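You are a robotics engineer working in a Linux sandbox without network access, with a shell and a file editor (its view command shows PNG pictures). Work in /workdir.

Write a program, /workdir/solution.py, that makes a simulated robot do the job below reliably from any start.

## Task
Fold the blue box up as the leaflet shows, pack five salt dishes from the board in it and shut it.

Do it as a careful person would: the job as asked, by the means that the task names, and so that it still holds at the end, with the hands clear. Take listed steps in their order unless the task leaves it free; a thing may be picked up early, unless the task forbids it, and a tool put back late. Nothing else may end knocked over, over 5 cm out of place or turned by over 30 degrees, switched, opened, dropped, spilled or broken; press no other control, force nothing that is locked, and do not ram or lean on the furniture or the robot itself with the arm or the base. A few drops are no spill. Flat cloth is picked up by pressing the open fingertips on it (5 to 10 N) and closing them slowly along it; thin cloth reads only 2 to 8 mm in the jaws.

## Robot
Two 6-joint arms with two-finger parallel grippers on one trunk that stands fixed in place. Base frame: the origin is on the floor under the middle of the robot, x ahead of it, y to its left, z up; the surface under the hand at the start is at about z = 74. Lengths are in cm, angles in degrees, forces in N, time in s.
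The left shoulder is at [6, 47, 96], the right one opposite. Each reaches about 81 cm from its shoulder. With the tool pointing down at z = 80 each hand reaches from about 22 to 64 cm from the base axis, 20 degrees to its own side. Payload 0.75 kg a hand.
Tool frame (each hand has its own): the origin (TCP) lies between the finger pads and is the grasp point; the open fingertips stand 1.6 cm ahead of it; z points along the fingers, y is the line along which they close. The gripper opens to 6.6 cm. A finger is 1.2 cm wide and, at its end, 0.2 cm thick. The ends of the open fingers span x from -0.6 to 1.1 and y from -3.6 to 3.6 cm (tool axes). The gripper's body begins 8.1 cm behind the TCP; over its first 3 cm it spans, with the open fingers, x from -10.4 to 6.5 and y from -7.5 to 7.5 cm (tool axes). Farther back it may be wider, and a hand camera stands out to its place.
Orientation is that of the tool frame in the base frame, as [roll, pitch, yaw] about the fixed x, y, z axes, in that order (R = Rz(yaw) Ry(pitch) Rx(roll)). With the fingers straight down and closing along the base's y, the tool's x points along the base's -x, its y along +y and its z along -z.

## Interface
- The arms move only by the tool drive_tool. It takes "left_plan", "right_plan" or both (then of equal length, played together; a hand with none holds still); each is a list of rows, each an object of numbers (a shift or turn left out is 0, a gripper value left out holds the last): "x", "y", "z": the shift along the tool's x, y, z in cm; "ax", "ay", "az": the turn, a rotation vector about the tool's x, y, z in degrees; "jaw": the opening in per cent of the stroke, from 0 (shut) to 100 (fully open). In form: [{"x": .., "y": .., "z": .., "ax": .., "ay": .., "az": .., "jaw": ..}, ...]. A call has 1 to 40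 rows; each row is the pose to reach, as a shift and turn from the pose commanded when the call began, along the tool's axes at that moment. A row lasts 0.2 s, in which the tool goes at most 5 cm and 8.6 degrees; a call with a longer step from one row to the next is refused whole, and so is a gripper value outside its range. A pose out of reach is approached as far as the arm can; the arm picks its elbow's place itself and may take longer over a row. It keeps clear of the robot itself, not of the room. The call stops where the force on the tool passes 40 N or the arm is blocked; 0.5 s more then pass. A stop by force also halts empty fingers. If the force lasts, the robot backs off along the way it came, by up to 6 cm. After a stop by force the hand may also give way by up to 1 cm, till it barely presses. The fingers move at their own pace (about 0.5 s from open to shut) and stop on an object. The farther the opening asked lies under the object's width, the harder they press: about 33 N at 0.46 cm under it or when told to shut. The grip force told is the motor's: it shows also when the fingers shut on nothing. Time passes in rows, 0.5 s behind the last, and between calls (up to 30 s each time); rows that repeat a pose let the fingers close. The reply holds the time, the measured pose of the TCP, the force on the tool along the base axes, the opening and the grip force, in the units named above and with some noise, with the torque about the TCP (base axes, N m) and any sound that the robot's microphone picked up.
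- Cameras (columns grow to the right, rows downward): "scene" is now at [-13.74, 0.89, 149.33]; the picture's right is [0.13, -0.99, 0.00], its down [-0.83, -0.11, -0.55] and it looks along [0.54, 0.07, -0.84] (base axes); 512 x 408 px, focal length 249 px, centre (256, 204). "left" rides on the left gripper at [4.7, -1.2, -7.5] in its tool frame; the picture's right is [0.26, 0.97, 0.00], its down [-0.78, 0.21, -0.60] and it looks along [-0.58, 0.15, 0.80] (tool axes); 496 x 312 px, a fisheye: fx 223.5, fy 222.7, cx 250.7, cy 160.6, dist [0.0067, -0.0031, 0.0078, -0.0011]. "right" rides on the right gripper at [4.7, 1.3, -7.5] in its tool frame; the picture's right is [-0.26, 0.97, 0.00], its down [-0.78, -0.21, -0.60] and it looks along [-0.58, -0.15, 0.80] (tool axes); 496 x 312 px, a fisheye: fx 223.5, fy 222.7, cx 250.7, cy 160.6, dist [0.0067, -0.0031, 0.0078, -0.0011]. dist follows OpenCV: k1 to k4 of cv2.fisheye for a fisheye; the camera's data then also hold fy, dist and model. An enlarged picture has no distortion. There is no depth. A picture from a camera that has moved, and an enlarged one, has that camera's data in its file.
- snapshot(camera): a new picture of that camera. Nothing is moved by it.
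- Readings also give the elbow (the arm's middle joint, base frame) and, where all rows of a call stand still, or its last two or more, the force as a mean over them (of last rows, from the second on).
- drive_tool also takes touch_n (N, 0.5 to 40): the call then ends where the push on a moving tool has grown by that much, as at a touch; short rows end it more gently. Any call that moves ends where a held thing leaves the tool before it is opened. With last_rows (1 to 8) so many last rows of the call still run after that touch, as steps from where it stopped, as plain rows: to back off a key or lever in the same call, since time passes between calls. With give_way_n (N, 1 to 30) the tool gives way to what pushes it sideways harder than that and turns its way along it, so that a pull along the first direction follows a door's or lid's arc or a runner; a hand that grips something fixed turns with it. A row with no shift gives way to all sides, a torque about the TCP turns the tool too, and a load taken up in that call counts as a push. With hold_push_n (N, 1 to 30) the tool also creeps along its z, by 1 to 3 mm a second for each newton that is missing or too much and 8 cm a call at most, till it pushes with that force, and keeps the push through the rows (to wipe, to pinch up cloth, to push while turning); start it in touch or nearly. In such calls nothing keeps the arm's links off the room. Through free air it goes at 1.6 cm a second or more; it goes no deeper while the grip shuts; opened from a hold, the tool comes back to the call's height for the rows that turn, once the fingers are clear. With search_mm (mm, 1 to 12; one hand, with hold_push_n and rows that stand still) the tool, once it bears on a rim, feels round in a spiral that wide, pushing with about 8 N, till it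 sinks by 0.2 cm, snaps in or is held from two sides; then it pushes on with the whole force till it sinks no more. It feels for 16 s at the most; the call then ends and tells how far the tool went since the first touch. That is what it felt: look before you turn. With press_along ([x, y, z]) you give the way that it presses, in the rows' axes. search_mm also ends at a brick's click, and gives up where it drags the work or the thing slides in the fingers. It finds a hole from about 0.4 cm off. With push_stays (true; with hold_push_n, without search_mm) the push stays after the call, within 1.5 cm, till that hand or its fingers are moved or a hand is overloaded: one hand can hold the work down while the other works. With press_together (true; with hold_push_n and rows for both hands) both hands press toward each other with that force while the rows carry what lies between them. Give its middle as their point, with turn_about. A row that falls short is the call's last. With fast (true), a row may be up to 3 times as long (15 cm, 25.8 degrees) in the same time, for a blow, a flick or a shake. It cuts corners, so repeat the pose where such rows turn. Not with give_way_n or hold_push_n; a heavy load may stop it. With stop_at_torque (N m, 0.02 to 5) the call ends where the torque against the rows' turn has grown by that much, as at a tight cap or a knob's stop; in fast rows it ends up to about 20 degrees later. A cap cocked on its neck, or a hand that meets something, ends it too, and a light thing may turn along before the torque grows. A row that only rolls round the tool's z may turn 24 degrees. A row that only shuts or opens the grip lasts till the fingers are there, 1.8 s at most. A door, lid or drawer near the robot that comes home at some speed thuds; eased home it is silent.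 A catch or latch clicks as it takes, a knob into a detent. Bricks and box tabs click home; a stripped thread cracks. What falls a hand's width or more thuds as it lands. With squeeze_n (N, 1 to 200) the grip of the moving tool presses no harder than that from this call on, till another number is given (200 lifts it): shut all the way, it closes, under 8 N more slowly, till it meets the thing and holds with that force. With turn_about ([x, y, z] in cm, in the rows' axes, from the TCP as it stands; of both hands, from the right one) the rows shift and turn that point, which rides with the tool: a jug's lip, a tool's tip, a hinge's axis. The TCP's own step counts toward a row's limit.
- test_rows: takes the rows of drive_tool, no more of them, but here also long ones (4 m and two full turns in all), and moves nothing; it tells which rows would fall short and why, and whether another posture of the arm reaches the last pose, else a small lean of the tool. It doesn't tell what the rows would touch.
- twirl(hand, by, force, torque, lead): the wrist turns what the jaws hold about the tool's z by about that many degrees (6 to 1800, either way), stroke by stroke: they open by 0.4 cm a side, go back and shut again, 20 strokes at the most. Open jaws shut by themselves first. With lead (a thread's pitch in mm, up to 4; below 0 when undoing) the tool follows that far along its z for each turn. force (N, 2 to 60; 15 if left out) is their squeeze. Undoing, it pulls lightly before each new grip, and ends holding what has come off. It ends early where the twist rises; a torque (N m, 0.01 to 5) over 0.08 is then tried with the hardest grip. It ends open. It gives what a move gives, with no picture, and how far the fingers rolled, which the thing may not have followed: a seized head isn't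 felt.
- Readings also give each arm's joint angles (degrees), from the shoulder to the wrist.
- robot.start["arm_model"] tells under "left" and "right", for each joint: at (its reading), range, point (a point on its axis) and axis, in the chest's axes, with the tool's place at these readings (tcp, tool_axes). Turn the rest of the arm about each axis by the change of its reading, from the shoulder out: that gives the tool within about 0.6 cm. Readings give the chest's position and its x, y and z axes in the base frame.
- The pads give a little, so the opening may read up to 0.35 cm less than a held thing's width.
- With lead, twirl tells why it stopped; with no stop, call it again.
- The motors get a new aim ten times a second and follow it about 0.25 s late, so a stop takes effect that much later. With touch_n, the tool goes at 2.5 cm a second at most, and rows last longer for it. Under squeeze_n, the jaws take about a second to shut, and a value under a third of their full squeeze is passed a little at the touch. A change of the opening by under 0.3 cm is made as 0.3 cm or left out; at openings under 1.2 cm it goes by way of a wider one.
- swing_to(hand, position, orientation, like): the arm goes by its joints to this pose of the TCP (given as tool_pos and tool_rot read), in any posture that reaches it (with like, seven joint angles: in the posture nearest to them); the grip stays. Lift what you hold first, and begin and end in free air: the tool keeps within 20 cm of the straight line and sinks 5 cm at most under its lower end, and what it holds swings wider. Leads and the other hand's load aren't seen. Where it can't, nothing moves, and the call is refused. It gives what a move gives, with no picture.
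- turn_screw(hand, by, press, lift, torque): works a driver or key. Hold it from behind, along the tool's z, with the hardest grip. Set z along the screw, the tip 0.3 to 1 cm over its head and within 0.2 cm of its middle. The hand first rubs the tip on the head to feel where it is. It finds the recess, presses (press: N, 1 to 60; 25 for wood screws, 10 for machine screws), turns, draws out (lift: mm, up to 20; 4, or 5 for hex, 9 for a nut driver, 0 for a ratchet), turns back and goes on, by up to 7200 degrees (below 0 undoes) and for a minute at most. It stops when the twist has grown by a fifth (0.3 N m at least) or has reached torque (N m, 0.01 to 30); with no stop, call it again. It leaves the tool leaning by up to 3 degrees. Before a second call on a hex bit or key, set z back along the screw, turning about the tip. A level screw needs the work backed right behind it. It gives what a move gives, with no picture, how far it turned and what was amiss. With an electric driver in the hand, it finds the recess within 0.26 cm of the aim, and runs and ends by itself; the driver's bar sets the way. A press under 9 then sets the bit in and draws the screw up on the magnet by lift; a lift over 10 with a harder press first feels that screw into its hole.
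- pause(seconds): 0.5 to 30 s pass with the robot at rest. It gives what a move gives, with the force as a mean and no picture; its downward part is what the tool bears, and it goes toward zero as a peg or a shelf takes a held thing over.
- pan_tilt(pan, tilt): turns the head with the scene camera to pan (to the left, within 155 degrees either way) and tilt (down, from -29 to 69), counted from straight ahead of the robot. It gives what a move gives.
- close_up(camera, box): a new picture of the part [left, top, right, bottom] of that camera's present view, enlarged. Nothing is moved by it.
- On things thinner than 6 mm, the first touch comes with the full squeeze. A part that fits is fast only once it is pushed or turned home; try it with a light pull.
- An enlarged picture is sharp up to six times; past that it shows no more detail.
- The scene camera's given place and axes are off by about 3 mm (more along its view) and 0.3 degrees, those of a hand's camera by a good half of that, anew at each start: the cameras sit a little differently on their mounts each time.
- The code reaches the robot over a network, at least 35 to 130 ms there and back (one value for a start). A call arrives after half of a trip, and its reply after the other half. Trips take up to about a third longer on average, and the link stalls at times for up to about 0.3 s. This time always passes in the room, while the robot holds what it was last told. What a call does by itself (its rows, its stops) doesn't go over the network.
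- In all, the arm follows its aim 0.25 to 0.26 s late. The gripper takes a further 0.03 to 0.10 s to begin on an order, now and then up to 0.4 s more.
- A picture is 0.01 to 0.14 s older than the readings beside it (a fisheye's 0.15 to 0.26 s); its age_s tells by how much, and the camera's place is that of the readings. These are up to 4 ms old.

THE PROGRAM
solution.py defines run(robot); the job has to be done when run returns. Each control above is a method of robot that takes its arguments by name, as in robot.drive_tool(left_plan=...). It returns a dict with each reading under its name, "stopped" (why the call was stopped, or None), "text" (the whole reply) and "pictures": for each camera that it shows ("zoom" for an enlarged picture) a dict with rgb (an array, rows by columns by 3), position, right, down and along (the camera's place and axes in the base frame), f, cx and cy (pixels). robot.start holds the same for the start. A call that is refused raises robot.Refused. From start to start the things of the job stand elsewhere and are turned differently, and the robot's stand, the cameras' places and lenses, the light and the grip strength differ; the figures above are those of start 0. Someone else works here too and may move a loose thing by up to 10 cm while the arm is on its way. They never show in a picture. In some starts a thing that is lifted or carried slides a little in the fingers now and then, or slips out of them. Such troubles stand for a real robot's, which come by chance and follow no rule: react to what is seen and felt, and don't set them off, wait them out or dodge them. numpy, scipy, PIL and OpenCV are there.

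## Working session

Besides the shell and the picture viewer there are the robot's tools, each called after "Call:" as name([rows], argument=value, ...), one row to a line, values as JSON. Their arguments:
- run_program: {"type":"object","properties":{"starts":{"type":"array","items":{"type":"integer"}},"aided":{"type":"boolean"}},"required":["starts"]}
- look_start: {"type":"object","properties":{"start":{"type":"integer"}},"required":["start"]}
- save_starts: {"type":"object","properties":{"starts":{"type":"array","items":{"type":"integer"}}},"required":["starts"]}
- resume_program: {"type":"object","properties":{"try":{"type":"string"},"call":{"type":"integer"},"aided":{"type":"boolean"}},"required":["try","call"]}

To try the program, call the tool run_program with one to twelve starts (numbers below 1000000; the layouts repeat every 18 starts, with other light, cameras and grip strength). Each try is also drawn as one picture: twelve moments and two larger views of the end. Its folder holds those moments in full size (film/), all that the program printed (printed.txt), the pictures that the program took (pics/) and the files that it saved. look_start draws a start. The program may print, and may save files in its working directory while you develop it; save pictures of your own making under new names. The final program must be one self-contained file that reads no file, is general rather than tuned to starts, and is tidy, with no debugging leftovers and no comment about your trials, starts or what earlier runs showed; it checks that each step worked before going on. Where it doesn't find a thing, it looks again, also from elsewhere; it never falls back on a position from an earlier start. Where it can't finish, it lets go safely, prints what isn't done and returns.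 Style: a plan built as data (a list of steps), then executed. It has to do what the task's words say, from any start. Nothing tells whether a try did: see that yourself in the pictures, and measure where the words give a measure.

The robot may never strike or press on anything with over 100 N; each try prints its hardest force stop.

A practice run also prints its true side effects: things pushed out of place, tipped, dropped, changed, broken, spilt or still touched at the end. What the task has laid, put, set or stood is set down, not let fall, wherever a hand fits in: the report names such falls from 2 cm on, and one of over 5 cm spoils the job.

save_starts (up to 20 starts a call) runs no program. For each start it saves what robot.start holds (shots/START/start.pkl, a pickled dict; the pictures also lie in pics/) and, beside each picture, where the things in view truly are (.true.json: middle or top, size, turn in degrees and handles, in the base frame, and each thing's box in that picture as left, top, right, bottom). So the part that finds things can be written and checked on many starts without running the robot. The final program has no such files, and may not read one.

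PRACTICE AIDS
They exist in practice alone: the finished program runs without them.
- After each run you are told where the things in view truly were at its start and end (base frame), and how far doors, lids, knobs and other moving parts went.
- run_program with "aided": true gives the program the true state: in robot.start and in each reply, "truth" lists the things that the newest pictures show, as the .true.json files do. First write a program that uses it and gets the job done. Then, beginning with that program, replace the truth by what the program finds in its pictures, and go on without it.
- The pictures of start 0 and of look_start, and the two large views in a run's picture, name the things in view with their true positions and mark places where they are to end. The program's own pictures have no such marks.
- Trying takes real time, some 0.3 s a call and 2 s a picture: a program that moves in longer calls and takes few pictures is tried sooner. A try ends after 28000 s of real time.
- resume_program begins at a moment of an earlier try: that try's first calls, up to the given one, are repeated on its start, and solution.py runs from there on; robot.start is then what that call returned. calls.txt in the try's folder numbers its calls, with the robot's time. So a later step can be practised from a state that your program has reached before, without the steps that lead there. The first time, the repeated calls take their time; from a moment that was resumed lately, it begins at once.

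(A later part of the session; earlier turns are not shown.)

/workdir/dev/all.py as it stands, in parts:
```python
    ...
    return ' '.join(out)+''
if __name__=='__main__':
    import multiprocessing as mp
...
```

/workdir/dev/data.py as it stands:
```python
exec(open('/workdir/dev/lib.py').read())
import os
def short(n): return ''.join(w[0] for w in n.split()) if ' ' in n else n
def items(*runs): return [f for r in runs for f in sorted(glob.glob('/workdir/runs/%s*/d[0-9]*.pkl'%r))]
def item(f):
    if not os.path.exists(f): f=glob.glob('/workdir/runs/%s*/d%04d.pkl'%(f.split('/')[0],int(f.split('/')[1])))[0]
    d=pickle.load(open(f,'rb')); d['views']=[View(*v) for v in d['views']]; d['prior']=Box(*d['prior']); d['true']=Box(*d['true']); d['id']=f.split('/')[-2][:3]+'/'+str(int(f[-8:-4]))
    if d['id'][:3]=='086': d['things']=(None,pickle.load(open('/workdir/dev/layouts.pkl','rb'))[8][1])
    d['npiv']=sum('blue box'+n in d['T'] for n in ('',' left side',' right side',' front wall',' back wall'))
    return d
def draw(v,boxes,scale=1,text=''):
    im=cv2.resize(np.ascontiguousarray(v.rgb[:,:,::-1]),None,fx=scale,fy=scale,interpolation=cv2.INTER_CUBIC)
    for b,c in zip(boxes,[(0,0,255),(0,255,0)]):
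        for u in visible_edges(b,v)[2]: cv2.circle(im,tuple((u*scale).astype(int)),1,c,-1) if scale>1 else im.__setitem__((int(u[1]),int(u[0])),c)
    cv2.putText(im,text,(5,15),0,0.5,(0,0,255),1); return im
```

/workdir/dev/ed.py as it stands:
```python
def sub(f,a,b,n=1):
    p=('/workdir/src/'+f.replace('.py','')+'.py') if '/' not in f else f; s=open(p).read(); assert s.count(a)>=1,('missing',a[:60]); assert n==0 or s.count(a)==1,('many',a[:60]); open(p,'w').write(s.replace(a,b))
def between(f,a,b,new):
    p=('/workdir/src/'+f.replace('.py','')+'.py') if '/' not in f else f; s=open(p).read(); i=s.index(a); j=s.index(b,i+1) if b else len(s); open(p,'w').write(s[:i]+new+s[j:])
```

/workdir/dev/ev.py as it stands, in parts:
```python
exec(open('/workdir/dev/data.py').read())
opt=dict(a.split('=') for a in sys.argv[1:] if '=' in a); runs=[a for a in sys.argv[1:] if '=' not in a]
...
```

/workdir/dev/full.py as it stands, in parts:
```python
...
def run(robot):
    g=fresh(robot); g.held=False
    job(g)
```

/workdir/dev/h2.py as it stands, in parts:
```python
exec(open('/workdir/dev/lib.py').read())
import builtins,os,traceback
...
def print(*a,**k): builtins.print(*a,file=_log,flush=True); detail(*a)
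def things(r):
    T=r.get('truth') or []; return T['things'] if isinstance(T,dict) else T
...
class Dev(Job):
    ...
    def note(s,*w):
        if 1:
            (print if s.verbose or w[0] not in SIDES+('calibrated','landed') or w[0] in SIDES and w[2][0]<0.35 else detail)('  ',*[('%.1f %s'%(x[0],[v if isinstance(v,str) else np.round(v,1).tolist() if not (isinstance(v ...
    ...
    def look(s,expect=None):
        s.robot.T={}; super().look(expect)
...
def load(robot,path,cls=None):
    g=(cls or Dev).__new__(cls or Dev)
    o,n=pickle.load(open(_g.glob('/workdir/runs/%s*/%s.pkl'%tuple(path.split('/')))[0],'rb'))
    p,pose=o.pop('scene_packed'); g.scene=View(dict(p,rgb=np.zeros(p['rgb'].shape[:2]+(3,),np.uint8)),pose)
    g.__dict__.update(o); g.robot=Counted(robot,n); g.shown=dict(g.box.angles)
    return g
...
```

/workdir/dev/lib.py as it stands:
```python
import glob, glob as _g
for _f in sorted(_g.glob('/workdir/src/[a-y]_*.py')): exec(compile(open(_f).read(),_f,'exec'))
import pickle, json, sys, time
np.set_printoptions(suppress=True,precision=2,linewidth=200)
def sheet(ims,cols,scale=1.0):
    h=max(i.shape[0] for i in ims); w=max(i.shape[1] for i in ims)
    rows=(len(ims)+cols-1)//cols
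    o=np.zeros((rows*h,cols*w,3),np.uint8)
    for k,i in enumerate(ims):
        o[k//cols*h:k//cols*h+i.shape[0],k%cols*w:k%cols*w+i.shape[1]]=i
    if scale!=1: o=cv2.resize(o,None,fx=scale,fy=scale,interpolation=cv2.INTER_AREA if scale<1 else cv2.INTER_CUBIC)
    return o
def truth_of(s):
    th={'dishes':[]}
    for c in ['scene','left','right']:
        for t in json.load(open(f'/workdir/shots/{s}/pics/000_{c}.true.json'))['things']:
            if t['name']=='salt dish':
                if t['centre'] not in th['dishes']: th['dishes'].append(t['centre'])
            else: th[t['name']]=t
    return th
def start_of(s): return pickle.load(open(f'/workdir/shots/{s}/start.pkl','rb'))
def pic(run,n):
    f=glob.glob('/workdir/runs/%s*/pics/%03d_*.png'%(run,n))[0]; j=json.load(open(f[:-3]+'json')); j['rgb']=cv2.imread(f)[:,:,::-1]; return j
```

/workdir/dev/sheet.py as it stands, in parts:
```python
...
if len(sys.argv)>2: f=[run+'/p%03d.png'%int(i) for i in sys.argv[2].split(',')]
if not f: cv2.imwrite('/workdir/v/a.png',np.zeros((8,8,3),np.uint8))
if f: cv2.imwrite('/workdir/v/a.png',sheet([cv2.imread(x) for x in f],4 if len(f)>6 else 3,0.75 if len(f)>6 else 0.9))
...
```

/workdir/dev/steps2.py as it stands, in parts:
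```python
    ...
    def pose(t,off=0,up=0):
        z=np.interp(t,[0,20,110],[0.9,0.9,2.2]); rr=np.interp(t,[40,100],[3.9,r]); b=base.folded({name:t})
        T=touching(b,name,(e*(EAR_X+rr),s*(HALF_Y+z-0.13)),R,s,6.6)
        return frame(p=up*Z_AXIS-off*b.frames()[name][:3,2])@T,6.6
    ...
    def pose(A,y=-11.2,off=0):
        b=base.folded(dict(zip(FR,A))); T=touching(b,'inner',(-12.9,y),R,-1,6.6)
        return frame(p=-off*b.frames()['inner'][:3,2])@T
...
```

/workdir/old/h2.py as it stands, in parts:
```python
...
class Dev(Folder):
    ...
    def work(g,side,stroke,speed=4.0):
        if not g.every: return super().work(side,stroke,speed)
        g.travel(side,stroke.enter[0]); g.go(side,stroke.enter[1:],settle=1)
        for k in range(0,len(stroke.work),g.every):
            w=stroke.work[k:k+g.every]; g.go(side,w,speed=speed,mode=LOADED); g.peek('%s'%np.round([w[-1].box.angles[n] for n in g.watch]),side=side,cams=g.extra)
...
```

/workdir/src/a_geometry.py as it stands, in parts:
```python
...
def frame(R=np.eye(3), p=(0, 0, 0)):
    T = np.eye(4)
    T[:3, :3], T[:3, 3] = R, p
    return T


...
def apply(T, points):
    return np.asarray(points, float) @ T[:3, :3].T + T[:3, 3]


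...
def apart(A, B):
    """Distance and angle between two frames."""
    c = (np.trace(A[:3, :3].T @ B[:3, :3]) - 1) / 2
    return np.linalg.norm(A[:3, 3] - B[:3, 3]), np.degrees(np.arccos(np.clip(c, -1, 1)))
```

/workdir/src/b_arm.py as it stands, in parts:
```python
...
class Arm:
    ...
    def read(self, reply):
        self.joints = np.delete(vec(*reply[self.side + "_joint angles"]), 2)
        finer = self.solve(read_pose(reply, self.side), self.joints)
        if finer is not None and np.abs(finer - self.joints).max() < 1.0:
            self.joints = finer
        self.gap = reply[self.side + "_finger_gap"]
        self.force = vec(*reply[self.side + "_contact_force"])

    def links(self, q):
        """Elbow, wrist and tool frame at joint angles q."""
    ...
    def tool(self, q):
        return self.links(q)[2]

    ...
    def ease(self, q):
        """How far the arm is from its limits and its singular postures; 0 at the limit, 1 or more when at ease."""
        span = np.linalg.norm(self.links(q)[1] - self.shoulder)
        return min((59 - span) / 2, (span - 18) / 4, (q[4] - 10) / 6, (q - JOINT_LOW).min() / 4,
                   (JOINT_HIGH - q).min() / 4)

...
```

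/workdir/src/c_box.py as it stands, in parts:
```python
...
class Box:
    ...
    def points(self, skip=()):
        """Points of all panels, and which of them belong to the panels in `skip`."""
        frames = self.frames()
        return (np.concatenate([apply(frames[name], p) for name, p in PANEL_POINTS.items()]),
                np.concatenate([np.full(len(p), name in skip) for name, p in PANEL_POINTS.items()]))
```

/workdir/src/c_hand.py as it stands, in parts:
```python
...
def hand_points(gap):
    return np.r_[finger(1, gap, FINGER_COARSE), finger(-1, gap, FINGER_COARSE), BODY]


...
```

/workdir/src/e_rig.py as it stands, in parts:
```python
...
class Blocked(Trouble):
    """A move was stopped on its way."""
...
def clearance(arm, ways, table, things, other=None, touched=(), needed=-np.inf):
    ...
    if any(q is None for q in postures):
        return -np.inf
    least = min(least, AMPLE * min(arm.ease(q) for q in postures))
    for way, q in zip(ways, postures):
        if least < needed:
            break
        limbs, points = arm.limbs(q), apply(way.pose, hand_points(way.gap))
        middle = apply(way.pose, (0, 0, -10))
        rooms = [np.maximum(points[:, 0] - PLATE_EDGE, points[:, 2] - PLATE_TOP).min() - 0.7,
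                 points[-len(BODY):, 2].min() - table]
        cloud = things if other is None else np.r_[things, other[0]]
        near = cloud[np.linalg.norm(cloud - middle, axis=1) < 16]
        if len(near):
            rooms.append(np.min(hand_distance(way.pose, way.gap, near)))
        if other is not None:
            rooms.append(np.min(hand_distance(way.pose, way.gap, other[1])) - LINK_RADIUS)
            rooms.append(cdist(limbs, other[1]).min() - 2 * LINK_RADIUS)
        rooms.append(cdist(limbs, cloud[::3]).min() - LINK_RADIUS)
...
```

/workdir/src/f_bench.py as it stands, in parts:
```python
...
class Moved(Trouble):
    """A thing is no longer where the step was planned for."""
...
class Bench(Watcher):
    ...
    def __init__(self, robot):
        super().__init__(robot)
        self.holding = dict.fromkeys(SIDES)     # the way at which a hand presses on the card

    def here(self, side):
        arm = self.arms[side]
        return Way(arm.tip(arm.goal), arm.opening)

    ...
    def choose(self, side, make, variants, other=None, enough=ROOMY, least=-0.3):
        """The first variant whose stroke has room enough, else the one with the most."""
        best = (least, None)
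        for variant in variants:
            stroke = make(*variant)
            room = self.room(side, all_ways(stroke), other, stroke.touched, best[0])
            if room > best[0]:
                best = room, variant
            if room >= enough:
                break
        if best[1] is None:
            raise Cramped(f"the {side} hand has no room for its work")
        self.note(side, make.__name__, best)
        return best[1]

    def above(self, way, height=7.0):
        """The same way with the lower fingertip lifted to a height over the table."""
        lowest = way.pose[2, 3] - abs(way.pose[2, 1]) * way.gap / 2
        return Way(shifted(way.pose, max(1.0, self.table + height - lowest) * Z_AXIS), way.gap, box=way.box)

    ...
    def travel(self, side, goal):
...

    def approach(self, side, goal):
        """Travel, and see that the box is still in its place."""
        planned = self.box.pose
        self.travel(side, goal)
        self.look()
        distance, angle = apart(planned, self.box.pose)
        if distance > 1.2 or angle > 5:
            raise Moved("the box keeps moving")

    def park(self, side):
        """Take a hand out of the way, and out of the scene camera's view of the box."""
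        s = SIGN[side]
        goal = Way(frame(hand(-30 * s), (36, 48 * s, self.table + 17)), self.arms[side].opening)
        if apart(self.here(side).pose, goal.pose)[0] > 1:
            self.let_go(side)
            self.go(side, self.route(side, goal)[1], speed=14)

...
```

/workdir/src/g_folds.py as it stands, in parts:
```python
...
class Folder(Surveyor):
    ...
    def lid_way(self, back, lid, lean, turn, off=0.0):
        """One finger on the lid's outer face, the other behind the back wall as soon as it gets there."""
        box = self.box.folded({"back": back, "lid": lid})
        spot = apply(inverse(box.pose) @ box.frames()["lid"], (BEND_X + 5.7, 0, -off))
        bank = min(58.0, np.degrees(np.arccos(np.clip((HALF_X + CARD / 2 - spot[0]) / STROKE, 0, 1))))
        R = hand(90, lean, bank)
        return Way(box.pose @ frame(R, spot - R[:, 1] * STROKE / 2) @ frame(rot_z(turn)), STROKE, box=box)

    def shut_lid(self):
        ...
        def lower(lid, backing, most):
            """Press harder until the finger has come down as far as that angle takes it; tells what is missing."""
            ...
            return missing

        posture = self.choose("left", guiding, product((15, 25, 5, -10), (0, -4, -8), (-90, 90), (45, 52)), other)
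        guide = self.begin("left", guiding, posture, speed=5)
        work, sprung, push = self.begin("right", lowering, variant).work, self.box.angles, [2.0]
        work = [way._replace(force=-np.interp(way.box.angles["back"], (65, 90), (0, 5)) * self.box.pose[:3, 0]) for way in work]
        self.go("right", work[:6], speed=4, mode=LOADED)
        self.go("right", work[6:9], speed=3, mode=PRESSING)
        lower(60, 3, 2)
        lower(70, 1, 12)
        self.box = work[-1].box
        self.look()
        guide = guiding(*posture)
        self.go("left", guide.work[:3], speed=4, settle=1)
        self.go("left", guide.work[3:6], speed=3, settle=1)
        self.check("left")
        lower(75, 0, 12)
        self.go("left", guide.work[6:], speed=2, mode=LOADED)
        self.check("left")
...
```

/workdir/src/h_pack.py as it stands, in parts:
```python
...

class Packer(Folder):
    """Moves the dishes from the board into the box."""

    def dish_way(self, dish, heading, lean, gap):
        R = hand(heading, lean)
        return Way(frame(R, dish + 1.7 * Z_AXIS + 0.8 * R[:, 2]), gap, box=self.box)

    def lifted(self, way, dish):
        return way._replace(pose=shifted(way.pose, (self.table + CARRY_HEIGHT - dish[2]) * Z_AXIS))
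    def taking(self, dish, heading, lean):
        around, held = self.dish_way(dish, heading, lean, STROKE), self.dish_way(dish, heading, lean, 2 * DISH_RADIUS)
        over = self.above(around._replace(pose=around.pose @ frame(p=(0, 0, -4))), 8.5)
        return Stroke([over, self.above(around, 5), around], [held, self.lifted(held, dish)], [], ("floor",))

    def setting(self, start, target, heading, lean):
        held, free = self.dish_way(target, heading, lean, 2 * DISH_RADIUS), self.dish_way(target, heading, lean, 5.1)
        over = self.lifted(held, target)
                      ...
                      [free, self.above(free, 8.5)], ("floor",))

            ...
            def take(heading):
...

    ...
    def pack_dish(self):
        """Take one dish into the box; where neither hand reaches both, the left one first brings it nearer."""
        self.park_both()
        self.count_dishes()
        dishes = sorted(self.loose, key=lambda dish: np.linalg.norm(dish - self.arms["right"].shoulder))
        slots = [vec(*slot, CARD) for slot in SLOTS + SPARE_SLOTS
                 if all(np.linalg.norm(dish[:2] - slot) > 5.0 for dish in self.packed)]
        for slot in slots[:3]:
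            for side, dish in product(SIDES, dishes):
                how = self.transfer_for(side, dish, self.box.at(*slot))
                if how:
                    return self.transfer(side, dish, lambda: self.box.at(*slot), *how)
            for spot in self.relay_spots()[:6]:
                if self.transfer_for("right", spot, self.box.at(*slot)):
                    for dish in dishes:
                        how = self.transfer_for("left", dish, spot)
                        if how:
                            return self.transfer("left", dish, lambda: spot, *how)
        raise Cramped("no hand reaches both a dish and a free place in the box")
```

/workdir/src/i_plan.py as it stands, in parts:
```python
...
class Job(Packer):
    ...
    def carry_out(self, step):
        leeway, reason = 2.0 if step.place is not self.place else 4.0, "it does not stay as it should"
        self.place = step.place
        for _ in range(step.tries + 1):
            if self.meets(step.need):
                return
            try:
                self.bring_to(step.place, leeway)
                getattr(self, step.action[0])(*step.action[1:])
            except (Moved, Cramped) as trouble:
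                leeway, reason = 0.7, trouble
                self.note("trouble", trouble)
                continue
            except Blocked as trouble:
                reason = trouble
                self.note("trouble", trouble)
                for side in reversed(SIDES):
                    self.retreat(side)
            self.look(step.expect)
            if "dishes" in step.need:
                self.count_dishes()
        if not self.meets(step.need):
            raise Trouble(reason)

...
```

```bash
cd /workdir; awk '/^21\./{f=1} f' runs/099_start29/detail.txt | cut -c1-150 | head -40; cat > dev/stats.py <<'EOF'
"""calls per step, for each start of a run; * marks notes (stops, troubles)"""
import sys,glob,re
for r in [r for a in sys.argv[1:] for r in sorted(glob.glob('/workdir/runs/'+(a if '_' in a else a+'*')))]:
    t=open(r+'/log.txt').read(); parts=re.split(r'(?m)^(\d+)\.\w+ c(\d+)\n',t)[1:]
    ks,cs,bs=parts[0::3],list(map(int,parts[1::3])),parts[2::3]
    n=len(open(r+'/calls.txt').read().strip().split('\n'))
    print('%-12s'%r.split('/')[-1],' '.join('%s:%d%s'%(k,e-c,'F'*len(re.findall('NOTE.* force',b))+'T'*b.count('trouble')+'S'*len(re.findall('NOTE.* thing',b))) for k,c,e,b in zip(ks,cs,cs[1:]+[n],bs)),'' if 'packed and shut' in t else 'FAIL')
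EOF
python3 dev/stats.py 099
```

```text
21.pack_dish c498
   dishes 2+3 
   left take 0.9 [-48.2]
   left take 0.7 [-48.2]
   left take 0.6 [1.8]
   left take 0.6 [-23.2]
   left take 0.6 [-23.2]
   left take 0.9 [-41.2]
   left take 0.7 [-41.2]
   left take 0.6 [-16.2]
   left take 0.6 [-16.2]
   left take 0.6 [-16.2]
   right take 0.6 [67.0]
   right put 0.7 [26.1]
   dishes 1+4 
22.pack_dish c516
   dishes 1+4 err 0.7
   trouble no hand reaches both a dish and a free place in the box
   dishes 1+4 
   trouble no hand reaches both a dish and a free place in the box
   trouble no hand reaches both a dish and a free place in the box
   trouble no hand reaches both a dish and a free place in the box
   trouble no hand reaches both a dish and a free place in the box
   trouble no hand reaches both a dish and a free place in the box
   dishes 1+4 err 0.7
   trouble no hand reaches both a dish and a free place in the box
Could not pack dish 5: no hand reaches both a dish and a free place in the box.
Not done: pack dish 5; shut the lid
cpu 66 of 93
099_start23  1:29 2:12 3:31 4:19F 5:20 6:20 7:27 8:38 9:16 10:22 11:16 12:24 13:14 14:20 15:29 16:21 17:31T 18:31 19:38 20:57 21:38 22:29T 23:44 
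099_start24  1:28 2:12 3:32 4:19 5:20 6:20 7:27 8:25 9:13 10:30 11:17 12:23 13:14 14:20 15:29 16:22 17:19 18:23 19:18 20:82FT 21:18 22:19 23:33 
099_start25  0:10 1:28 2:11 3:32 4:19F 5:20 6:20 7:28 8:25 9:16 10:31 11:17 12:47 13:14 14:21 15:29 16:21 17:18 18:22 19:17 20:19 21:37 22:19 23:34 24:13 
099_start26  1:28 2:11 3:22 4:20F 5:20 6:20 7:27 8:39 9:13 10:30 11:16 12:25 13:14 14:20 15:29 16:21 17:19 18:33F 19:37 20:17 21:38 22:43T 23:67FFFT 
099_start29  1:37 2:12 3:32 4:19F 5:20 6:20 7:27 8:26 9:13 10:29 11:17 12:30 13:14 14:20 15:28 16:20 17:19 18:30 19:18 20:19 21:18 22:11TTTTTTT FAIL
099_start30  0:10 1:50FFFT 2:12 3:31 4:17 5:20 6:20 7:28 8:26 9:16 10:22 11:41 12:44 13:14 14:20 15:29 16:21 17:19 18:22 19:19 20:19 21:17 22:19 23:32 24:13 
099_start32  0:20 1:37 2:12 3:31 4:19F 5:20 6:20 7:27 8:13 9:16 10:22 11:17 12:25 13:14 14:20 15:29 16:21 17:19 18:22 19:19 20:19 21:37 22:19 23:31 24:13 
099_start33  1:41 2:12 3:31 4:19F 5:20 6:20 7:27 8:29 9:24 10:30 11:16 12:32 13:14 14:20 15:29 16:20 17:19 18:32 19:19 20:19 21:18 22:18 23:34 
099_start35  1:28 2:12 3:31 4:18 5:20 6:20 7:27 8:26 9:13 10:30 11:17 12:23 13:14 14:21 15:29 16:21 17:18 18:40 19:19 20:18 21:19 22:19 23:37 
099_start45  0:10 1:19 2:12 3:32 4:18 5:20 6:20 7:28 8:28 9:16 10:31 11:17 12:24 13:14 14:20 15:29 16:21 17:19 18:21 19:19 20:19 21:19 22:19 23:32 24:13 
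```

```bash
cd /workdir && for s in 23 24 25 26 32 35; do echo "== $s"; awk '/^18\./{f=1} /^24\./{f=0} f' runs/099_start$s/log.txt | grep -v "lower\|cpu" | sed 's/ERR.*//; s/pack_dish//' | tr -s ' ' | tr '\n' '|' | cut -c1-1100; echo; done
```

```text
== 23
18. c437| [441] (35.0 -9.9 -93) back=31 | dishes 5+0 | dishes 4+1 |19. c468| dishes 3+2 |20. c506| [524] (36.2 -23.1 -63) | dishes 2+3 |21. c563| dishes 1+4 |22. c601| trouble no hand reaches both a dish and a free place in the box| dishes 0+5 |23.shut_lid c630| [639] | [641] | [652] back=91 lid=70 rbe=90| [672] (36.0 -14.7 -90) back=87 lid=96 tuck=83 |The box is folded, packed and shut.|

== 24
18. c418| dishes 5+0 | [425] (34.8 -11.8 -88) | [440] back=32 | dishes 4+1 |19. c441| [444] (34.8 -11.8 -88) | [458] | dishes 3+2 |20. c459| [462] (34.6 -11.9 -88) | NOTE 472 r7 l force| [479] (34.5 -21.7 -65) back=35 | [484] | NOTE 487 left hand out of reach, approached as far as the arm can: ro| trouble the left hand cannot reach its way| dishes 2+2 err 0.9| dishes 3+2 | [511] | [514] | [540] | dishes 2+3 |21. c541| dishes 1+4 |22. c559| [562] | dishes 0+5 |23.shut_lid c578| [580] | [590] back=91 lid=70 lbe=90 rbe=90| [609] back=87 lid=96 tuck=84 |The box is folded, packed and shut.|

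== 25
18. c455| [476] back=34| dishes 4+1 |19. c477| [480] | dishes 3+2 |20. c494| [497] | dishes 2+3 |21. c513| [516] | [535] | dishes 1+4 |22. c550| [553] | dishes 0+5 |23.shut_lid c569| [571] | [581] back=91 lid=68| [603] (35.6 -13.2 -91) back=87 lid=96 tuck=83|

== 26
18. c422| [426] back=36| dishes 5+0 | NOTE 442 r3 r force| dishes 4+1 |19. c455| [458] | [476] | dishes 3+2 |20. c492| [495] | dishes 2+3 |21. c509| [526] (35.6 -20.6 -103) | [531] | dishes 1+4 |22. c547| [549] | [556] top=88 inner=91| trouble a dish is not held| dishes 0+5 |23.shut_lid c590| [592] | [605] (35.5 -13.7 -89) back=91 lid=54 lbe=100 | NOTE 610 r2 r force| NOTE 612 r4 r force| NOTE 614 r7 r force| trouble the right hand meets too much force| [622] (36.2 -13.0 -89) back=51 lid=39 | [628] (36.2 -13.9 -89) | [636] (36.2 -13.4 -89) back=90 lid=68 lbe=90 MISFIT 11| [655] (36.4 -14.1 -88) back=87 lid=96 tuck=83 |The box is folded, packed and shut.|

== 32
18. c430| [436] back=36| dishes 4+1 |19. c452| [455] | dishes 3+2 |20. c471| [474] | dishes 2+3 |21. c490| [493] | [511] | dishes 1+4 |22. c527| [530] | dishes 0+5 |23.shut_lid c546| [548] | [558] back=91 lid=68| [577] (35.9 -12.7 -88) back=87 lid=95 tuck=84 |

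== 35
18. c416| dishes 5+0 | [437] back=35| [441] | dishes 4+1 |19. c456| [459] | dishes 3+2 |20. c475| dishes 2+3 |21. c493| [496] | dishes 1+4 |22. c512| dishes 0+5 |23.shut_lid c531| [533] | [544] back=91 lid=67| [566] back=87 lid=96 tuck=83|The box is folded, packed and shut.|
```

```bash
cd /workdir && sed -n 462,490p runs/099_start24/calls.txt | cut -c1-170; awk '/^20\./{f=1} /^21\./{f=0} f' runs/099_start24/detail.txt | cut -c1-150 | head -30; ls runs/099_start24/pics | sed -n 255,275p | tr '\n' ' '
```

```text
462 1025.5 s close_up
463 1026.9 s pause
464 1027.0 s snapshot
465 1029.3 s drive_tool
466 1030.1 s drive_tool
467 1031.9 s drive_tool
468 1033.4 s drive_tool
469 1034.2 s drive_tool
470 1041.2 s drive_tool
471 1041.9 s drive_tool
472 1044.2 s drive_tool
473 1045.4 s drive_tool
474 1048.5 s drive_tool
475 1049.3 s drive_tool
476 1050.9 s drive_tool
477 1052.6 s drive_tool
478 1059.0 s drive_tool
479 1059.1 s close_up
480 1060.9 s close_up
481 1061.2 s close_up
482 1063.6 s close_up
483 1070.6 s drive_tool
484 1070.6 s close_up
485 1071.8 s pause
486 1071.9 s snapshot
487 1074.5 s drive_tool
488 1076.2 s drive_tool
489 1079.2 s drive_tool
490 1079.3 s close_up
20.pack_dish c459
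   left take 0.7 [-36.4]
   left take 0.6 [-36.4]
   left put 0.6 [-91.7]
  [462] (34.6 -11.9 -88)  ERR pose 0.63 0.2 top 101/86
  NOTE 472 r7 l force
  [479] (34.5 -21.7 -65) back=35 ERR lbe 96/85
   left take 0.7 [-96.9]
   left take 0.8 [-96.9]
   left take 0.8 [-96.9]
   left take 0.9 [-30.7]
   left take 0.7 [-30.7]
   left take 0.6 [-5.7]
   left take 0.6 [-55.7]
   left take 0.6 [-5.7]
   left take 0.9 [-29.8]
   left take 0.7 [-29.8]
   left take 0.6 [-29.8]
   left take 0.7 [-4.8]
   left take 0.7 [-4.8]
   right take 0.6 [107.9]
   right take 0.5 [107.9]
   right take 1.5 [63.9]
   right put 0.8 [61.0]
   left take 0.7 [-96.9]
   left put 1.5 [-61.9]
  [484]  ERR top 97/86
  NOTE 487  left hand out of reach, approached as far as the arm can: ro
   trouble the left hand cannot reach its way
   dishes 2+2 err 0.9
533_zoom.json 533_zoom.png 534_zoom.json 534_zoom.png 535_zoom.json 535_zoom.png 536_zoom.json 536_zoom.png 538_zoom.json 538_zoom.png 540_left.json 540_left.png 544_zoom.json 544_zoom.png 545_zoom.json 545_zoom.png 546_zoom.json 546_zoom.png 549_zoom.json 549_zoom.png 552_zoom.json 
```

```bash
cd /workdir && cat > /tmp/v.py <<'EOF'
exec(open('/workdir/dev/lib.py').read())
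import os
def pics(run,ns):
    out=[]
    for n in ns:
        f=glob.glob('/workdir/runs/%s/pics/%03d_*.png'%(run,n))
        for x in f[:1]:
            im=cv2.resize(cv2.imread(x),(460,366)); cv2.putText(im,run[4:]+' '+os.path.basename(x),(5,18),0,0.6,(0,0,255),2); out.append(im)
    return out
if __name__=='__main__':
    ims=[]
    for a in sys.argv[1:]:
        r,ns=a.split(':'); ims+=pics(r,[int(n) for n in ns.split(',')])
    cv2.imwrite('/workdir/v/a.png',sheet(ims,3))
EOF
cp /tmp/v.py dev/pics.py; python3 - <<'EOF'
import glob,re,os
for r in ['099_start24','099_start23','099_start26']:
    fs=sorted(glob.glob('/workdir/runs/%s/pics/*.png'%r)); print(r,len(fs),fs[-1][-16:],len(open('/workdir/runs/%s/calls.txt'%r).readlines()))
EOF
head -c 600 runs/099_start24/pics/533_zoom.json; sed -n 505,530p runs/099_start23/calls.txt | tr '\n' ';'; echo;  sed -n 508,530p runs/099_start26/calls.txt | tr '\n' ';'
```

```text
099_start24 164 cs/667_right.png 611
099_start23 181 cs/732_right.png 674
099_start26 175 cs/714_right.png 657
{"position": [-13.24, 0.71, 149.93], "right": [0.0934, -0.9956, 0.0], "down": [-0.7861, -0.0737, -0.6137], "along": [0.611, 0.0573, -0.7896], "f": 977.6, "cx": -20.8, "cy": 120.7, "age_s": 0.047}505 1102.8 s close_up;506 1103.2 s close_up;507 1103.5 s close_up;508 1108.1 s drive_tool;509 1108.2 s close_up;510 1109.5 s pause;511 1109.5 s snapshot;512 1112.1 s drive_tool;513 1112.9 s drive_tool;514 1114.7 s drive_tool;515 1116.3 s drive_tool;516 1117.1 s drive_tool;517 1124.1 s drive_tool;518 1125.1 s drive_tool;519 1127.3 s drive_tool;520 1128.2 s drive_tool;521 1129.6 s drive_tool;522 1131.4 s drive_tool;523 1137.8 s drive_tool;524 1137.9 s close_up;525 1139.7 s close_up;526 1140.0 s close_up;527 1142.7 s close_up;528 1146.7 s drive_tool;529 1146.8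 s close_up;530 1148.0 s pause;
508 1128.3 s close_up;509 1128.7 s close_up;510 1129.0 s close_up;511 1133.5 s drive_tool;512 1133.6 s close_up;513 1135.1 s pause;514 1135.2 s snapshot;515 1137.6 s drive_tool;516 1138.5 s drive_tool;517 1140.3 s drive_tool;518 1141.9 s drive_tool;519 1149.2 s drive_tool;520 1150.0 s drive_tool;521 1151.8 s drive_tool;522 1152.6 s drive_tool;523 1154.2 s drive_tool;524 1155.9 s drive_tool;525 1162.0 s drive_tool;526 1162.1 s close_up;527 1163.5 s close_up;528 1163.8 s close_up;529 1165.5 s close_up;530 1170.0 s drive_tool;
```

```bash
cd /workdir && cat > dev/pics.py <<'EOF'
exec(open('/workdir/dev/data.py').read())
ims=[]
for a in sys.argv[1:]:
    r,ns=a.split(':')
    for n in ns.split(','):
        d=item('/workdir/runs/%s/d%04d.pkl'%(r,int(n))); im=cv2.resize(np.ascontiguousarray(d['views'][0].rgb[:,:,::-1]),(420,335)); cv2.putText(im,r[4:]+' '+n,(5,18),0,0.6,(0,0,255),2); ims.append(im)
cv2.imwrite('/workdir/v/a.png',sheet(ims,3))
EOF
python3 dev/pics.py 099_start24:462,480,484 099_start23:509,525 099_start26:527
```

```text
(no output)
```

View /workdir/v/a.png

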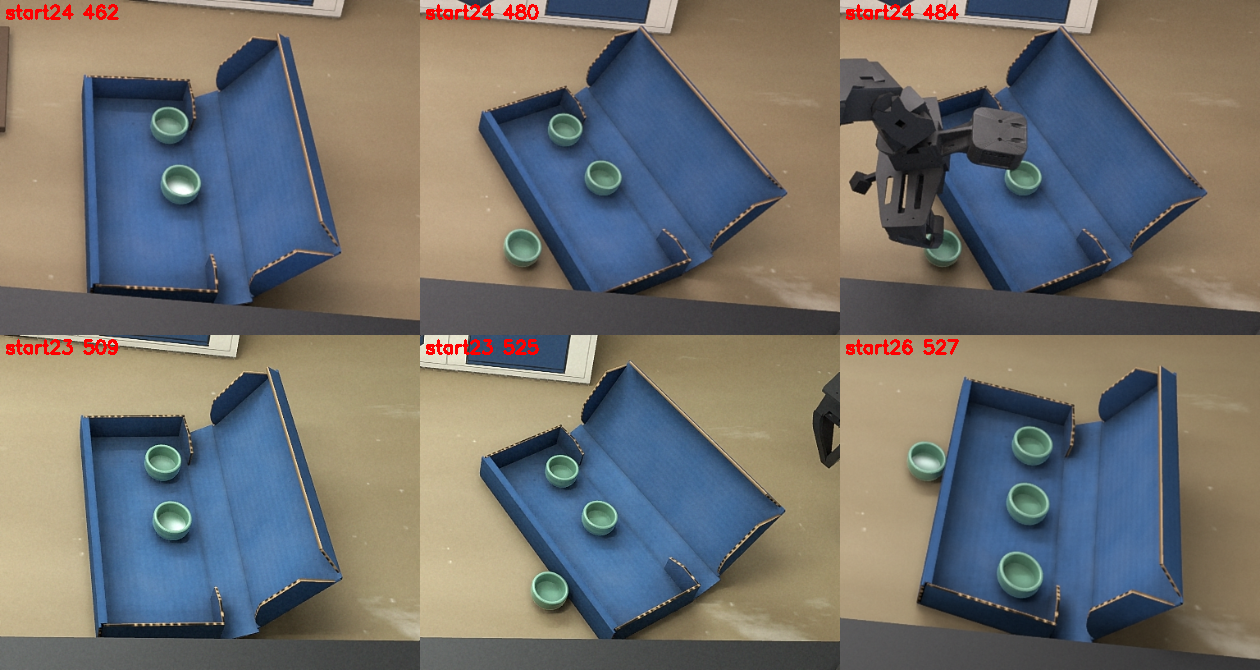

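```bash
cd /workdir && show(){ echo "== $1 step $2"; awk -v a="^$2\\\\." -v b="^$(($2+1))\\\\." '$0~a{f=1} $0~b{f=0} f' runs/$1/detail.txt | grep -v "take \|put " | tr -s ' ' | tr '\n' '|' | cut -c1-${3:-1200}; echo; }; declare -f show > dev/show.sh; show 099_start30 1; show 099_start30 11; show 099_start30 12;  show 099_start25 12; show 099_start26 18; show 099_start26 22; show 099_start26 23 900; show 099_start23 17; show 099_start32 0
```

```text
== 099_start30 step 1
1.peel_side c58| right slide 1.5 [0, 0]| right edge 1.0 [10, 0, 0]| left holder 1.1 [6.6, [0.0, 2.0], 0, 42]| NOTE 77 r5 r force| NOTE 79 r10 r force| NOTE 81 r18 r force| trouble the right hand meets too much force| [89] (33.5 -19.3 -29) | right edge 1.5 [10, 0, -10]| left holder 1.5 [6.6, [0.0, 2.0], 0, 42]| [108] rs=16|

== 099_start30 step 11
11.raise_front c300| right under_flap 1.3 [-12.4, 24, 10, -24]| left holder 1.0 [6.6, [4.5, 4.5], -25, 30]| [317] front=34| right under_flap 1.2 [-12.4, 24, 10, -24]| right under_flap 1.4 [-12.4, 40, 10, -24]| [341] front=50 lfe=82|

== 099_start30 step 12
12.roll_front c341| right roll 1.5 [-8.0, 5]| left holder 0.8 [6.6, [4.5, 6.0], -50, 36]| NOTE 379 click, click| [385] front=89 top=80 inner=99 ls=91 lfe=90|

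== 099_start25 step 12
12.roll_front c305| right roll 1.5 [-8.0, 5]| left holder 0.7 [6.6, [4.5, 7.5], -25, 36]| NOTE 346 click, click| [352] front=89 top=79 inner=100 ls=91 lfe=90 ERR top 63/79 inner 87/100|

== 099_start26 step 18
18.pack_dish c422| right slide 1.5 [-3, 5]| [426] back=36| dishes 5+0 | NOTE 442 r3 r force| dishes 4+1 |

== 099_start26 step 22
22.pack_dish c547| right slide 1.5 [-3, 5]| [549] ERR top 74/89| [556] top=88 inner=91| trouble a dish is not held| dishes 0+5 |

== 099_start26 step 23
23.shut_lid c590| right lowering 1.2 [0, 0]| left guiding 1.5 [5, 0, -90, 45]| [592] ERR top 72/88| lower 60 0.89 2.0| lower 70 1.34 12| [605] (35.5 -13.7 -89) back=91 lid=54 lbe=100 ERR top 72/88 lbe 85/100| NOTE 610 r2 r force| NOTE 612 r4 r force| NOTE 614 r7 r force| trouble the right hand meets too much force| [622] (36.2 -13.0 -89) back=51 lid=39 ERR tuck 20/67 top 74/88| right lowering 0.8 [15, 0]| left guiding 1.5 [5, 0, -90, 45]| [628] (36.2 -13.9 -89) ERR top 75/88 tuck 19/67| lower 60 -0.12 2.0| lower 70 -0.04 3.9| [636] (36.2 -13.4 -89) back=90 lid=68 lbe=90 MISFIT 11| lower 75 -0.04 3.9| lower 80 -0.02 3.9| lower 85 -0.03 3.9| lower 91 -0.09 3.9| [655] (36.4 -14.1 -88) back=87 lid=96 tuck=83 ERR top 75/87|The box is folded, packed and shut.|cpu 80 of 113|

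== 099_start23 step 17
17.fold_tuck c406| right turning 1.5 [[115, 45], 4, 0, 0]| left rest 1.2 [0, -9, 25, 0]| NOTE 412 left hand out of reach, approached as far as the arm can: ro| trouble the left hand cannot reach its way| [419] (35.4 -10.9 -92) ERR pose 0.94 0.5 top 103/86 front 75/89 tuck -9/-1| right turning 1.5 [[115, 45], 4, 0, 0]| left rest 1.2 [0, -9, 25, 0]| [421] (35.4 -10.9 -92) ERR pose 0.88 0.5 top 103/86 front 76/89| [426] (35.3 -10.9 -92) lid=34| [437] (35.2 -10.4 -92) lid=29 tuck=70 ERR tuck 63/70 top 100/86|

== 099_start32 step 0
0.push_board c48| right pushing 1.0 [1, 0, 0, 25]| dishes 5+0 | wished [0.4 4.2] board [49. 9.5] 81.0 true [48.8, 7.3] -97.0| right pushing 0.6 [1, 0, 0, 25]| wished [0.4 2.2] board [49.5 11. ] 81.0 true None|
```

```bash
cd /workdir && awk '/^22\./{f=1} /^23\./{f=0} f' runs/099_start26/detail.txt | grep -B1 -A1 "put " | tr -s ' ' | tr '\n' '|' | cut -c1-600; echo; sed -n 556,591p runs/099_start26/calls.txt | sed 's/drive_tool/d/; s/ s / /' | tr '\n' ';'; ls runs/099_start26/d05[5-9]*; cat > solution.py <<'EOF'
import sys; sys.path.insert(0,'/workdir/dev')
from h2 import *
def run(robot):
    print(robot.start['text'])
    a=Arm.__new__(Arm)
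    o,n=pickle.load(open('/workdir/runs/099_start24/s20.pkl','rb')); a=o['arms']['left']; a.read(robot.start); print(a.joints,a.ease(a.joints),np.linalg.norm(a.links(a.joints)[1]-a.shoulder),a.links(a.joints)[:2],a.tip())
EOF
```

```text
 left take 0.7 [-10.5]| left put 1.1 [-87.0]| trouble a dish is not held|--| left take 0.6 [-16.3]| left put 1.2 [-87.0]| dishes 0+5 |

556 1208.3 close_up;557 1214.1 d;558 1214.2 close_up;559 1218.1 d;560 1218.2 close_up;561 1219.7 pause;562 1219.8 snapshot;563 1222.2 d;564 1223.0 d;565 1225.2 d;566 1227.0 d;567 1229.6 d;568 1229.7 close_up;569 1230.0 close_up;570 1231.7 d;571 1235.2 d;572 1235.3 close_up;573 1239.6 d;574 1239.7 close_up;575 1241.0 pause;576 1241.1 snapshot;577 1243.5 d;578 1244.3 d;579 1246.5 d;580 1248.1 d;581 1249.0 d;582 1254.4 d;583 1255.2 d;584 1257.0 d;585 1257.8 d;586 1259.4 d;587 1261.1 d;588 1267.2 d;589 1267.3 close_up;590 1267.7 close_up;591 1274.0 d;runs/099_start26/d0556.pkl
runs/099_start26/d0560.pkl
runs/099_start26/d0568.pkl
runs/099_start26/d0574.pkl
runs/099_start26/d0589.pkl
runs/099_start26/d0592.pkl
runs/099_start26/d0596.pkl
```

Call:
resume_program(try="099_start24", call=487, aided=true)

```text
start 24: the program ran to its end; ended at 1075 s after 0 calls; force stops 1, the hardest at 40 N; side effects: salt dish was let fall 2 cm into its place; picture: runs/100_start24/film.png
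truly, at the start (base frame, cm): blue box middle [30.4, -13.4, 74.1], turned -92.0 degrees; salt dish middle [44.9, 16.2, 76.4], turned 2.0 degrees; blue box inside top [30.6, -13.4, 74.3], turned -92.0 degrees; salt dish middle [44.6, 24.2, 76.4], turned 2.0 degrees; salt dish middle [45.2, 8.2, 76.4], turned 2.0 degrees; salt dish middle [52.3, 20.5, 76.4], turned 2.0 degrees; salt dish middle [52.7, 12.5, 76.4], turned 2.0 degrees; blue box back wall middle [38.5, -13.6, 74.1], turned to -0.0 degrees (shut 90.0, open 0.0); blue box lid middle [46.1, -13.8, 74.1], turned to -0.0 degrees (shut 90.0, open 0.0); blue box right back ear middle [38.0, -28.7, 74.1], turned to 0.0 degrees (shut 90.0, open 0.0); blue box lid flap middle [53.3, -14.0, 74.1], turned to -0.0 degrees (shut 90.0, open 0.0); blue box right lid wing middle [46.0, -28.0, 74.1], turned to 0.0 degrees (shut 90.0, open 0.0); blue box left back ear middle [38.9, 1.4, 74.1], turned to 0.0 degrees (shut 90.0, open 0.0); blue box right side middle [30.0, -28.5, 74.1], turned to 0.0 degrees (shut 90.0, open 0.0); blue box front wall middle [22.3, -13.2, 74.1], turned to -0.0 degrees (shut 90.0, open 0.0); blue box left lid wing middle [46.8, 0.3, 74.1], turned to 0.0 degrees (shut 90.0, open 0.0)
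truly, at the end (base frame, cm): blue box middle [34.2, -21.7, 74.1], turned -155.0 degrees; salt dish middle [43.1, -21.1, 75.5], turned -52.0 degrees; blue box inside top [34.3, -21.9, 74.3], turned -155.0 degrees; salt dish middle [36.2, -25.1, 75.5], turned -27.0 degrees; salt dish middle [26.0, -14.8, 75.2], turned -67.0 degrees; salt dish middle [52.3, 20.5, 76.4], turned 2.0 degrees; salt dish middle [44.6, 24.2, 76.4], turned 2.0 degrees; blue box front wall middle [31.5, -16.1, 76.1], turned to 89.2 degrees (shut 90.0, open 0.0); blue box wall top middle [31.7, -16.4, 78.1], turned to 86.5 degrees (shut 90.0, open 0.0); blue box inner wall middle [31.8, -16.8, 76.2], turned to 92.4 degrees (shut 90.0, open 0.0); blue box right front ear middle [22.0, -21.0, 76.0], turned to 89.5 degrees (shut 90.0, open 0.0); blue box right side middle [22.4, -27.4, 76.1], turned to 91.7 degrees (shut 90.0, open 0.0); blue box left front ear middle [41.4, -11.8, 76.1], turned to 89.5 degrees (shut 90.0, open 0.0); blue box lid flap middle [39.7, -33.3, 87.8], turned to 68.6 degrees (shut 90.0, open 0.0); blue box right back ear middle [26.9, -31.8, 76.0], turned to 87.0 degrees (shut 90.0, open 0.0); blue box right lid wing middle [27.3, -36.6, 82.4], turned to 92.4 degrees (shut 90.0, open 0.0)
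truly, parts that move: blue box back wall turns from 90 (shut) to 0 (open) degrees: -0 at the start, -0.4 to 90.6 on the way, 35.3 at the end; blue box lid turns from 90 (shut) to 0 (open) degrees: -0 at the start, -0.4 to 66.8 on the way, 31.1 at the end; blue box right back ear turns from 90 (shut) to 0 (open) degrees: 0 at the start, -78.9 to 146.5 on the way, 87 at the end; blue box lid flap turns from 90 (shut) to 0 (open) degrees: -0 at the start, -11.6 to 118.1 on the way, 68.6 at the end; blue box right lid wing turns from 90 (shut) to 0 (open) degrees: 0 at the start, 0 to 155.6 on the way, 92.4 at the end; blue box left back ear turns from 90 (shut) to 0 (open) degrees: 0 at the start, -75.8 to 144.7 on the way, 85.1 at the end; blue box right side turns from 90 (shut) to 0 (open) degrees: 0 at the start, 0 to 160.9 on the way, 91.7 at the end; blue box front wall turns from 90 (shut) to 0 (open) degrees: -0 at the start, -0 to 90.7 on the way, 89.2 at the end
```

```bash
cd /workdir && grep -v "^right\|^chest\|^head" runs/100_start24/log.txt | cut -c1-330; cat src/h_pack.py | sed -n 50,85p
```

```text
time_s: 1074.5
left_tool_pos: [25.45, -14.71, 76.27]
left_tool_rot: [175.0, 22.7, 76.2]
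left_contact_force: [2.3, -4.4, 5.7]
left_wrist_torque: [0.36, 0.05, -0.1]
left_finger_gap: 6.57
left_grip_force: 0.0
left_joint angles: [70.0, 61.5, 0.0, 48.9, 10.9, 48.4, -38.6]
left_elbow: [15.99, 19.59, 105.11]
left hand out of reach, approached as far as the arm can: row 9 (row 9: the arm would meet the robot's body; short by 0.3 cm and 0.0 degrees)
left joints allow a turn about the tool's z of: [90.0, -210.0]
stops so far: 1, the hardest at 40 N
[ 70.    61.31  49.22  10.94  48.18 -38.56] 0.8453060580750531 57.309387883849894 (array([ 15.98,  19.56, 105.14]), array([25.59, -6.84, 94.62])) [[  0.11   0.99  -0.05  26.37]
 [  0.89  -0.12  -0.43 -15.11]
 [ -0.44   0.    -0.9   75.54]
 [  0.     0.     0.     1.  ]]

    def transfer(self, side, dish, target, lean, first, last):
        """Move a dish to a place, given as a function since the box may shift meanwhile."""
        arm = self.arms[side]
        self.park(OTHER[side])
        self.take_stock()
        self.approach(side, self.taking(dish, first, lean).enter[0])
        seen = [each for each in self.dishes_in(self.hand_view(side)) if np.linalg.norm(each - dish) < 1.5]
        if not seen:
            raise Moved("a dish is not where it was seen")
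        take = self.taking(seen[0], first, lean)
        put = self.setting(take.work[-1], target(), last, lean)

        def move_held(ways, speed):
            if not 3.4 < arm.gap < 4.6:
                raise Blocked("a dish is not held")
            self.go(side, [way._replace(gap=3.2) for way in ways], speed=speed, settle=1)
            self.check(side)

        self.go(side, take.enter, speed=6, settle=1)
        self.go(side, [take.work[0]._replace(gap=3.2)], mode=PRESSING, dwell=3)
        try:
            move_held(take.work[1:], 4)
            move_held(put.enter, 8)
            move_held(put.work, 4)
        except Blocked:
            move_held([self.above(self.here(side), take.work[1].pose[2, 3] - self.table), *take.work[::-1]], 4)
            raise
        self.go(side, put.leave[:1], mode=PRESSING, dwell=2)
        self.go(side, put.leave[1:], speed=8)
        self.park(side)

    def relay_spots(self):
        """Free places on the board or the table that lie well for both arms, the best first."""
        taken, spots = cKDTree(np.r_[self.box.points()[0], self.loose][:, :2]), []
        for x, y in sorted(product(range(24, 46, 2), range(-4, 20, 2)), key=lambda p: np.hypot(p[0] - 30, 1.5 * p[1] - 3)):
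```

```bash
cd /workdir && cat > /tmp/e.py <<'EOF'
exec(open('/workdir/dev/ed.py').read())
sub('e_rig','''        rooms = [np.maximum(points[:, 0] - PLATE_EDGE, points[:, 2] - PLATE_TOP).min() - 0.7,
                 points[-len(BODY):, 2].min() - table]''','''        true_and_read = np.r_[points, apply(arm.tool(q) @ TIP, hand_points(way.gap))]
        rooms = [np.maximum(true_and_read[:, 0] - PLATE_EDGE, true_and_read[:, 2] - PLATE_TOP).min() - 0.7,
                 points[-len(BODY):, 2].min() - table]''')
# more room is asked for after a step was blocked
sub('f_bench','''        self.holding = dict.fromkeys(SIDES)     # the way at which a hand presses on the card
''','''        self.holding = dict.fromkeys(SIDES)     # the way at which a hand presses on the card
        self.caution = 0.0                      # further room that is wanted after a move was blocked
''')
sub('f_bench','            if room >= enough:\n','            if room >= min(enough + self.caution, AMPLE):\n')
sub('i_plan','        self.place = step.place\n','        self.place, self.caution = step.place, 0.0\n')
sub('i_plan','''                reason = trouble
                self.note("trouble", trouble)
''','''                reason, self.caution = trouble, self.caution + 0.3
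                self.note("trouble", trouble)
''')
between('f_bench','    def approach(','    def park(','''    def box_stays(self):
        """Look again; tells whether the box is still where the plan took it to be."""
        planned = self.box.pose
        self.look()
        distance, angle = apart(planned, self.box.pose)
        return distance < 1.2 and angle < 5

    def approach(self, side, goal):
        self.travel(side, goal)
        if not self.box_stays():
            raise Moved("the box keeps moving")

''')
between('h_pack','SLOTS = ','class Packer','''SLOTS = [(2.9, 8.4), (2.9, 0.0), (2.9, -8.4), (-1.3, 4.2), (-1.3, -4.2)]
SPARE_SLOTS = list(product((2.9, 1.5, 0.0, -1.6), np.arange(-9.1, 9.2, 0.7)))
CARRY_HEIGHT = WALL + 2.4


''')
sub('h_pack','over = self.above(around._replace(pose=around.pose @ frame(p=(0, 0, -4))), 8.5)','over = self.above(around._replace(pose=around.pose @ frame(p=(0, 0, -4))), 8.5)')
between('h_pack','        take = self.taking(seen[0]','    def relay_spots','''        take = self.taking(seen[0], first, lean)

        def move_held(ways, speed):
            self.note("gap", round(arm.gap, 2))
            if not 2.0 < arm.gap < 5.0:
                raise Blocked("a dish is not held")
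            return self.go(side, [way._replace(gap=3.2) for way in ways], speed=speed, settle=1)

        def putting():
            return self.setting(take.work[-1], target(), last, lean)

        self.go(side, take.enter, speed=6, settle=1)
        self.go(side, [take.work[0]._replace(gap=3.2)], mode=PRESSING, dwell=3)
        try:
            move_held(take.work[1:], 4)
            move_held(putting().enter, 8)
            if not self.box_stays() or move_held(putting().enter[-1:] + putting().work, 4)[2] > 0.8:
                raise Blocked("a dish cannot be set down in its place")
        except Trouble:
            move_held([self.above(self.here(side), take.work[1].pose[2, 3] - self.table), *take.work[::-1]], 4)
            raise
        self.go(side, putting().leave[:1], mode=PRESSING, dwell=2)
        self.go(side, putting().leave[1:], speed=8)
        self.park(side)

    def free_slots(self):
        """Free places in the box: those of the pattern, then others, the roomiest first."""
        def distance(slot):
            return min([np.linalg.norm(dish[:2] - slot) for dish in self.packed], default=np.inf)

        spare = sorted(SPARE_SLOTS, key=lambda slot: -min(distance(slot), 6.0))
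        return [vec(*slot, CARD) for slot in SLOTS + spare if distance(slot) > 2 * DISH_RADIUS + 0.6]

''')
sub('h_pack','''        slots = [vec(*slot, CARD) for slot in SLOTS + SPARE_SLOTS
                 if all(np.linalg.norm(dish[:2] - slot) > 5.0 for dish in self.packed)]
        for slot in slots[:3]:
''','''        for slot in self.free_slots()[:12]:
''')
between('g_folds','        lower(60, 3, 2)\n','        self.box = work[-1].box','''        for backing in (3, 6, 1):
            lower(60, backing, 2)
            if lower(70, 1, 10) < 0.5:
                break
            push[0] = 2.0
            self.go("right", [self.lid_way(88, 36, *variant), work[8]], speed=3, mode=PRESSING)
        else:
            raise Blocked("the lid's wings do not pass the ears")
''')
EOF
python3 /tmp/e.py; cat > solution.py <<'EOF'
import sys; sys.path.insert(0,'/workdir/dev')
from h2 import *
def run(robot):
    print(robot.start['text'])
    r=robot.close_up(camera='scene',box=[150,130,300,250]); print([(t['centre'],t.get('tilt')) for t in things(r) if t['name']=='salt dish'])
    r=robot.snapshot(camera='left'); cv2.imwrite('p001.png',r['pictures']['left']['rgb'][:,:,::-1]); print([(t['centre'],t.get('tilt')) for t in things(r) if t['name']=='salt dish'])
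EOF
```

```text
(no output)
```

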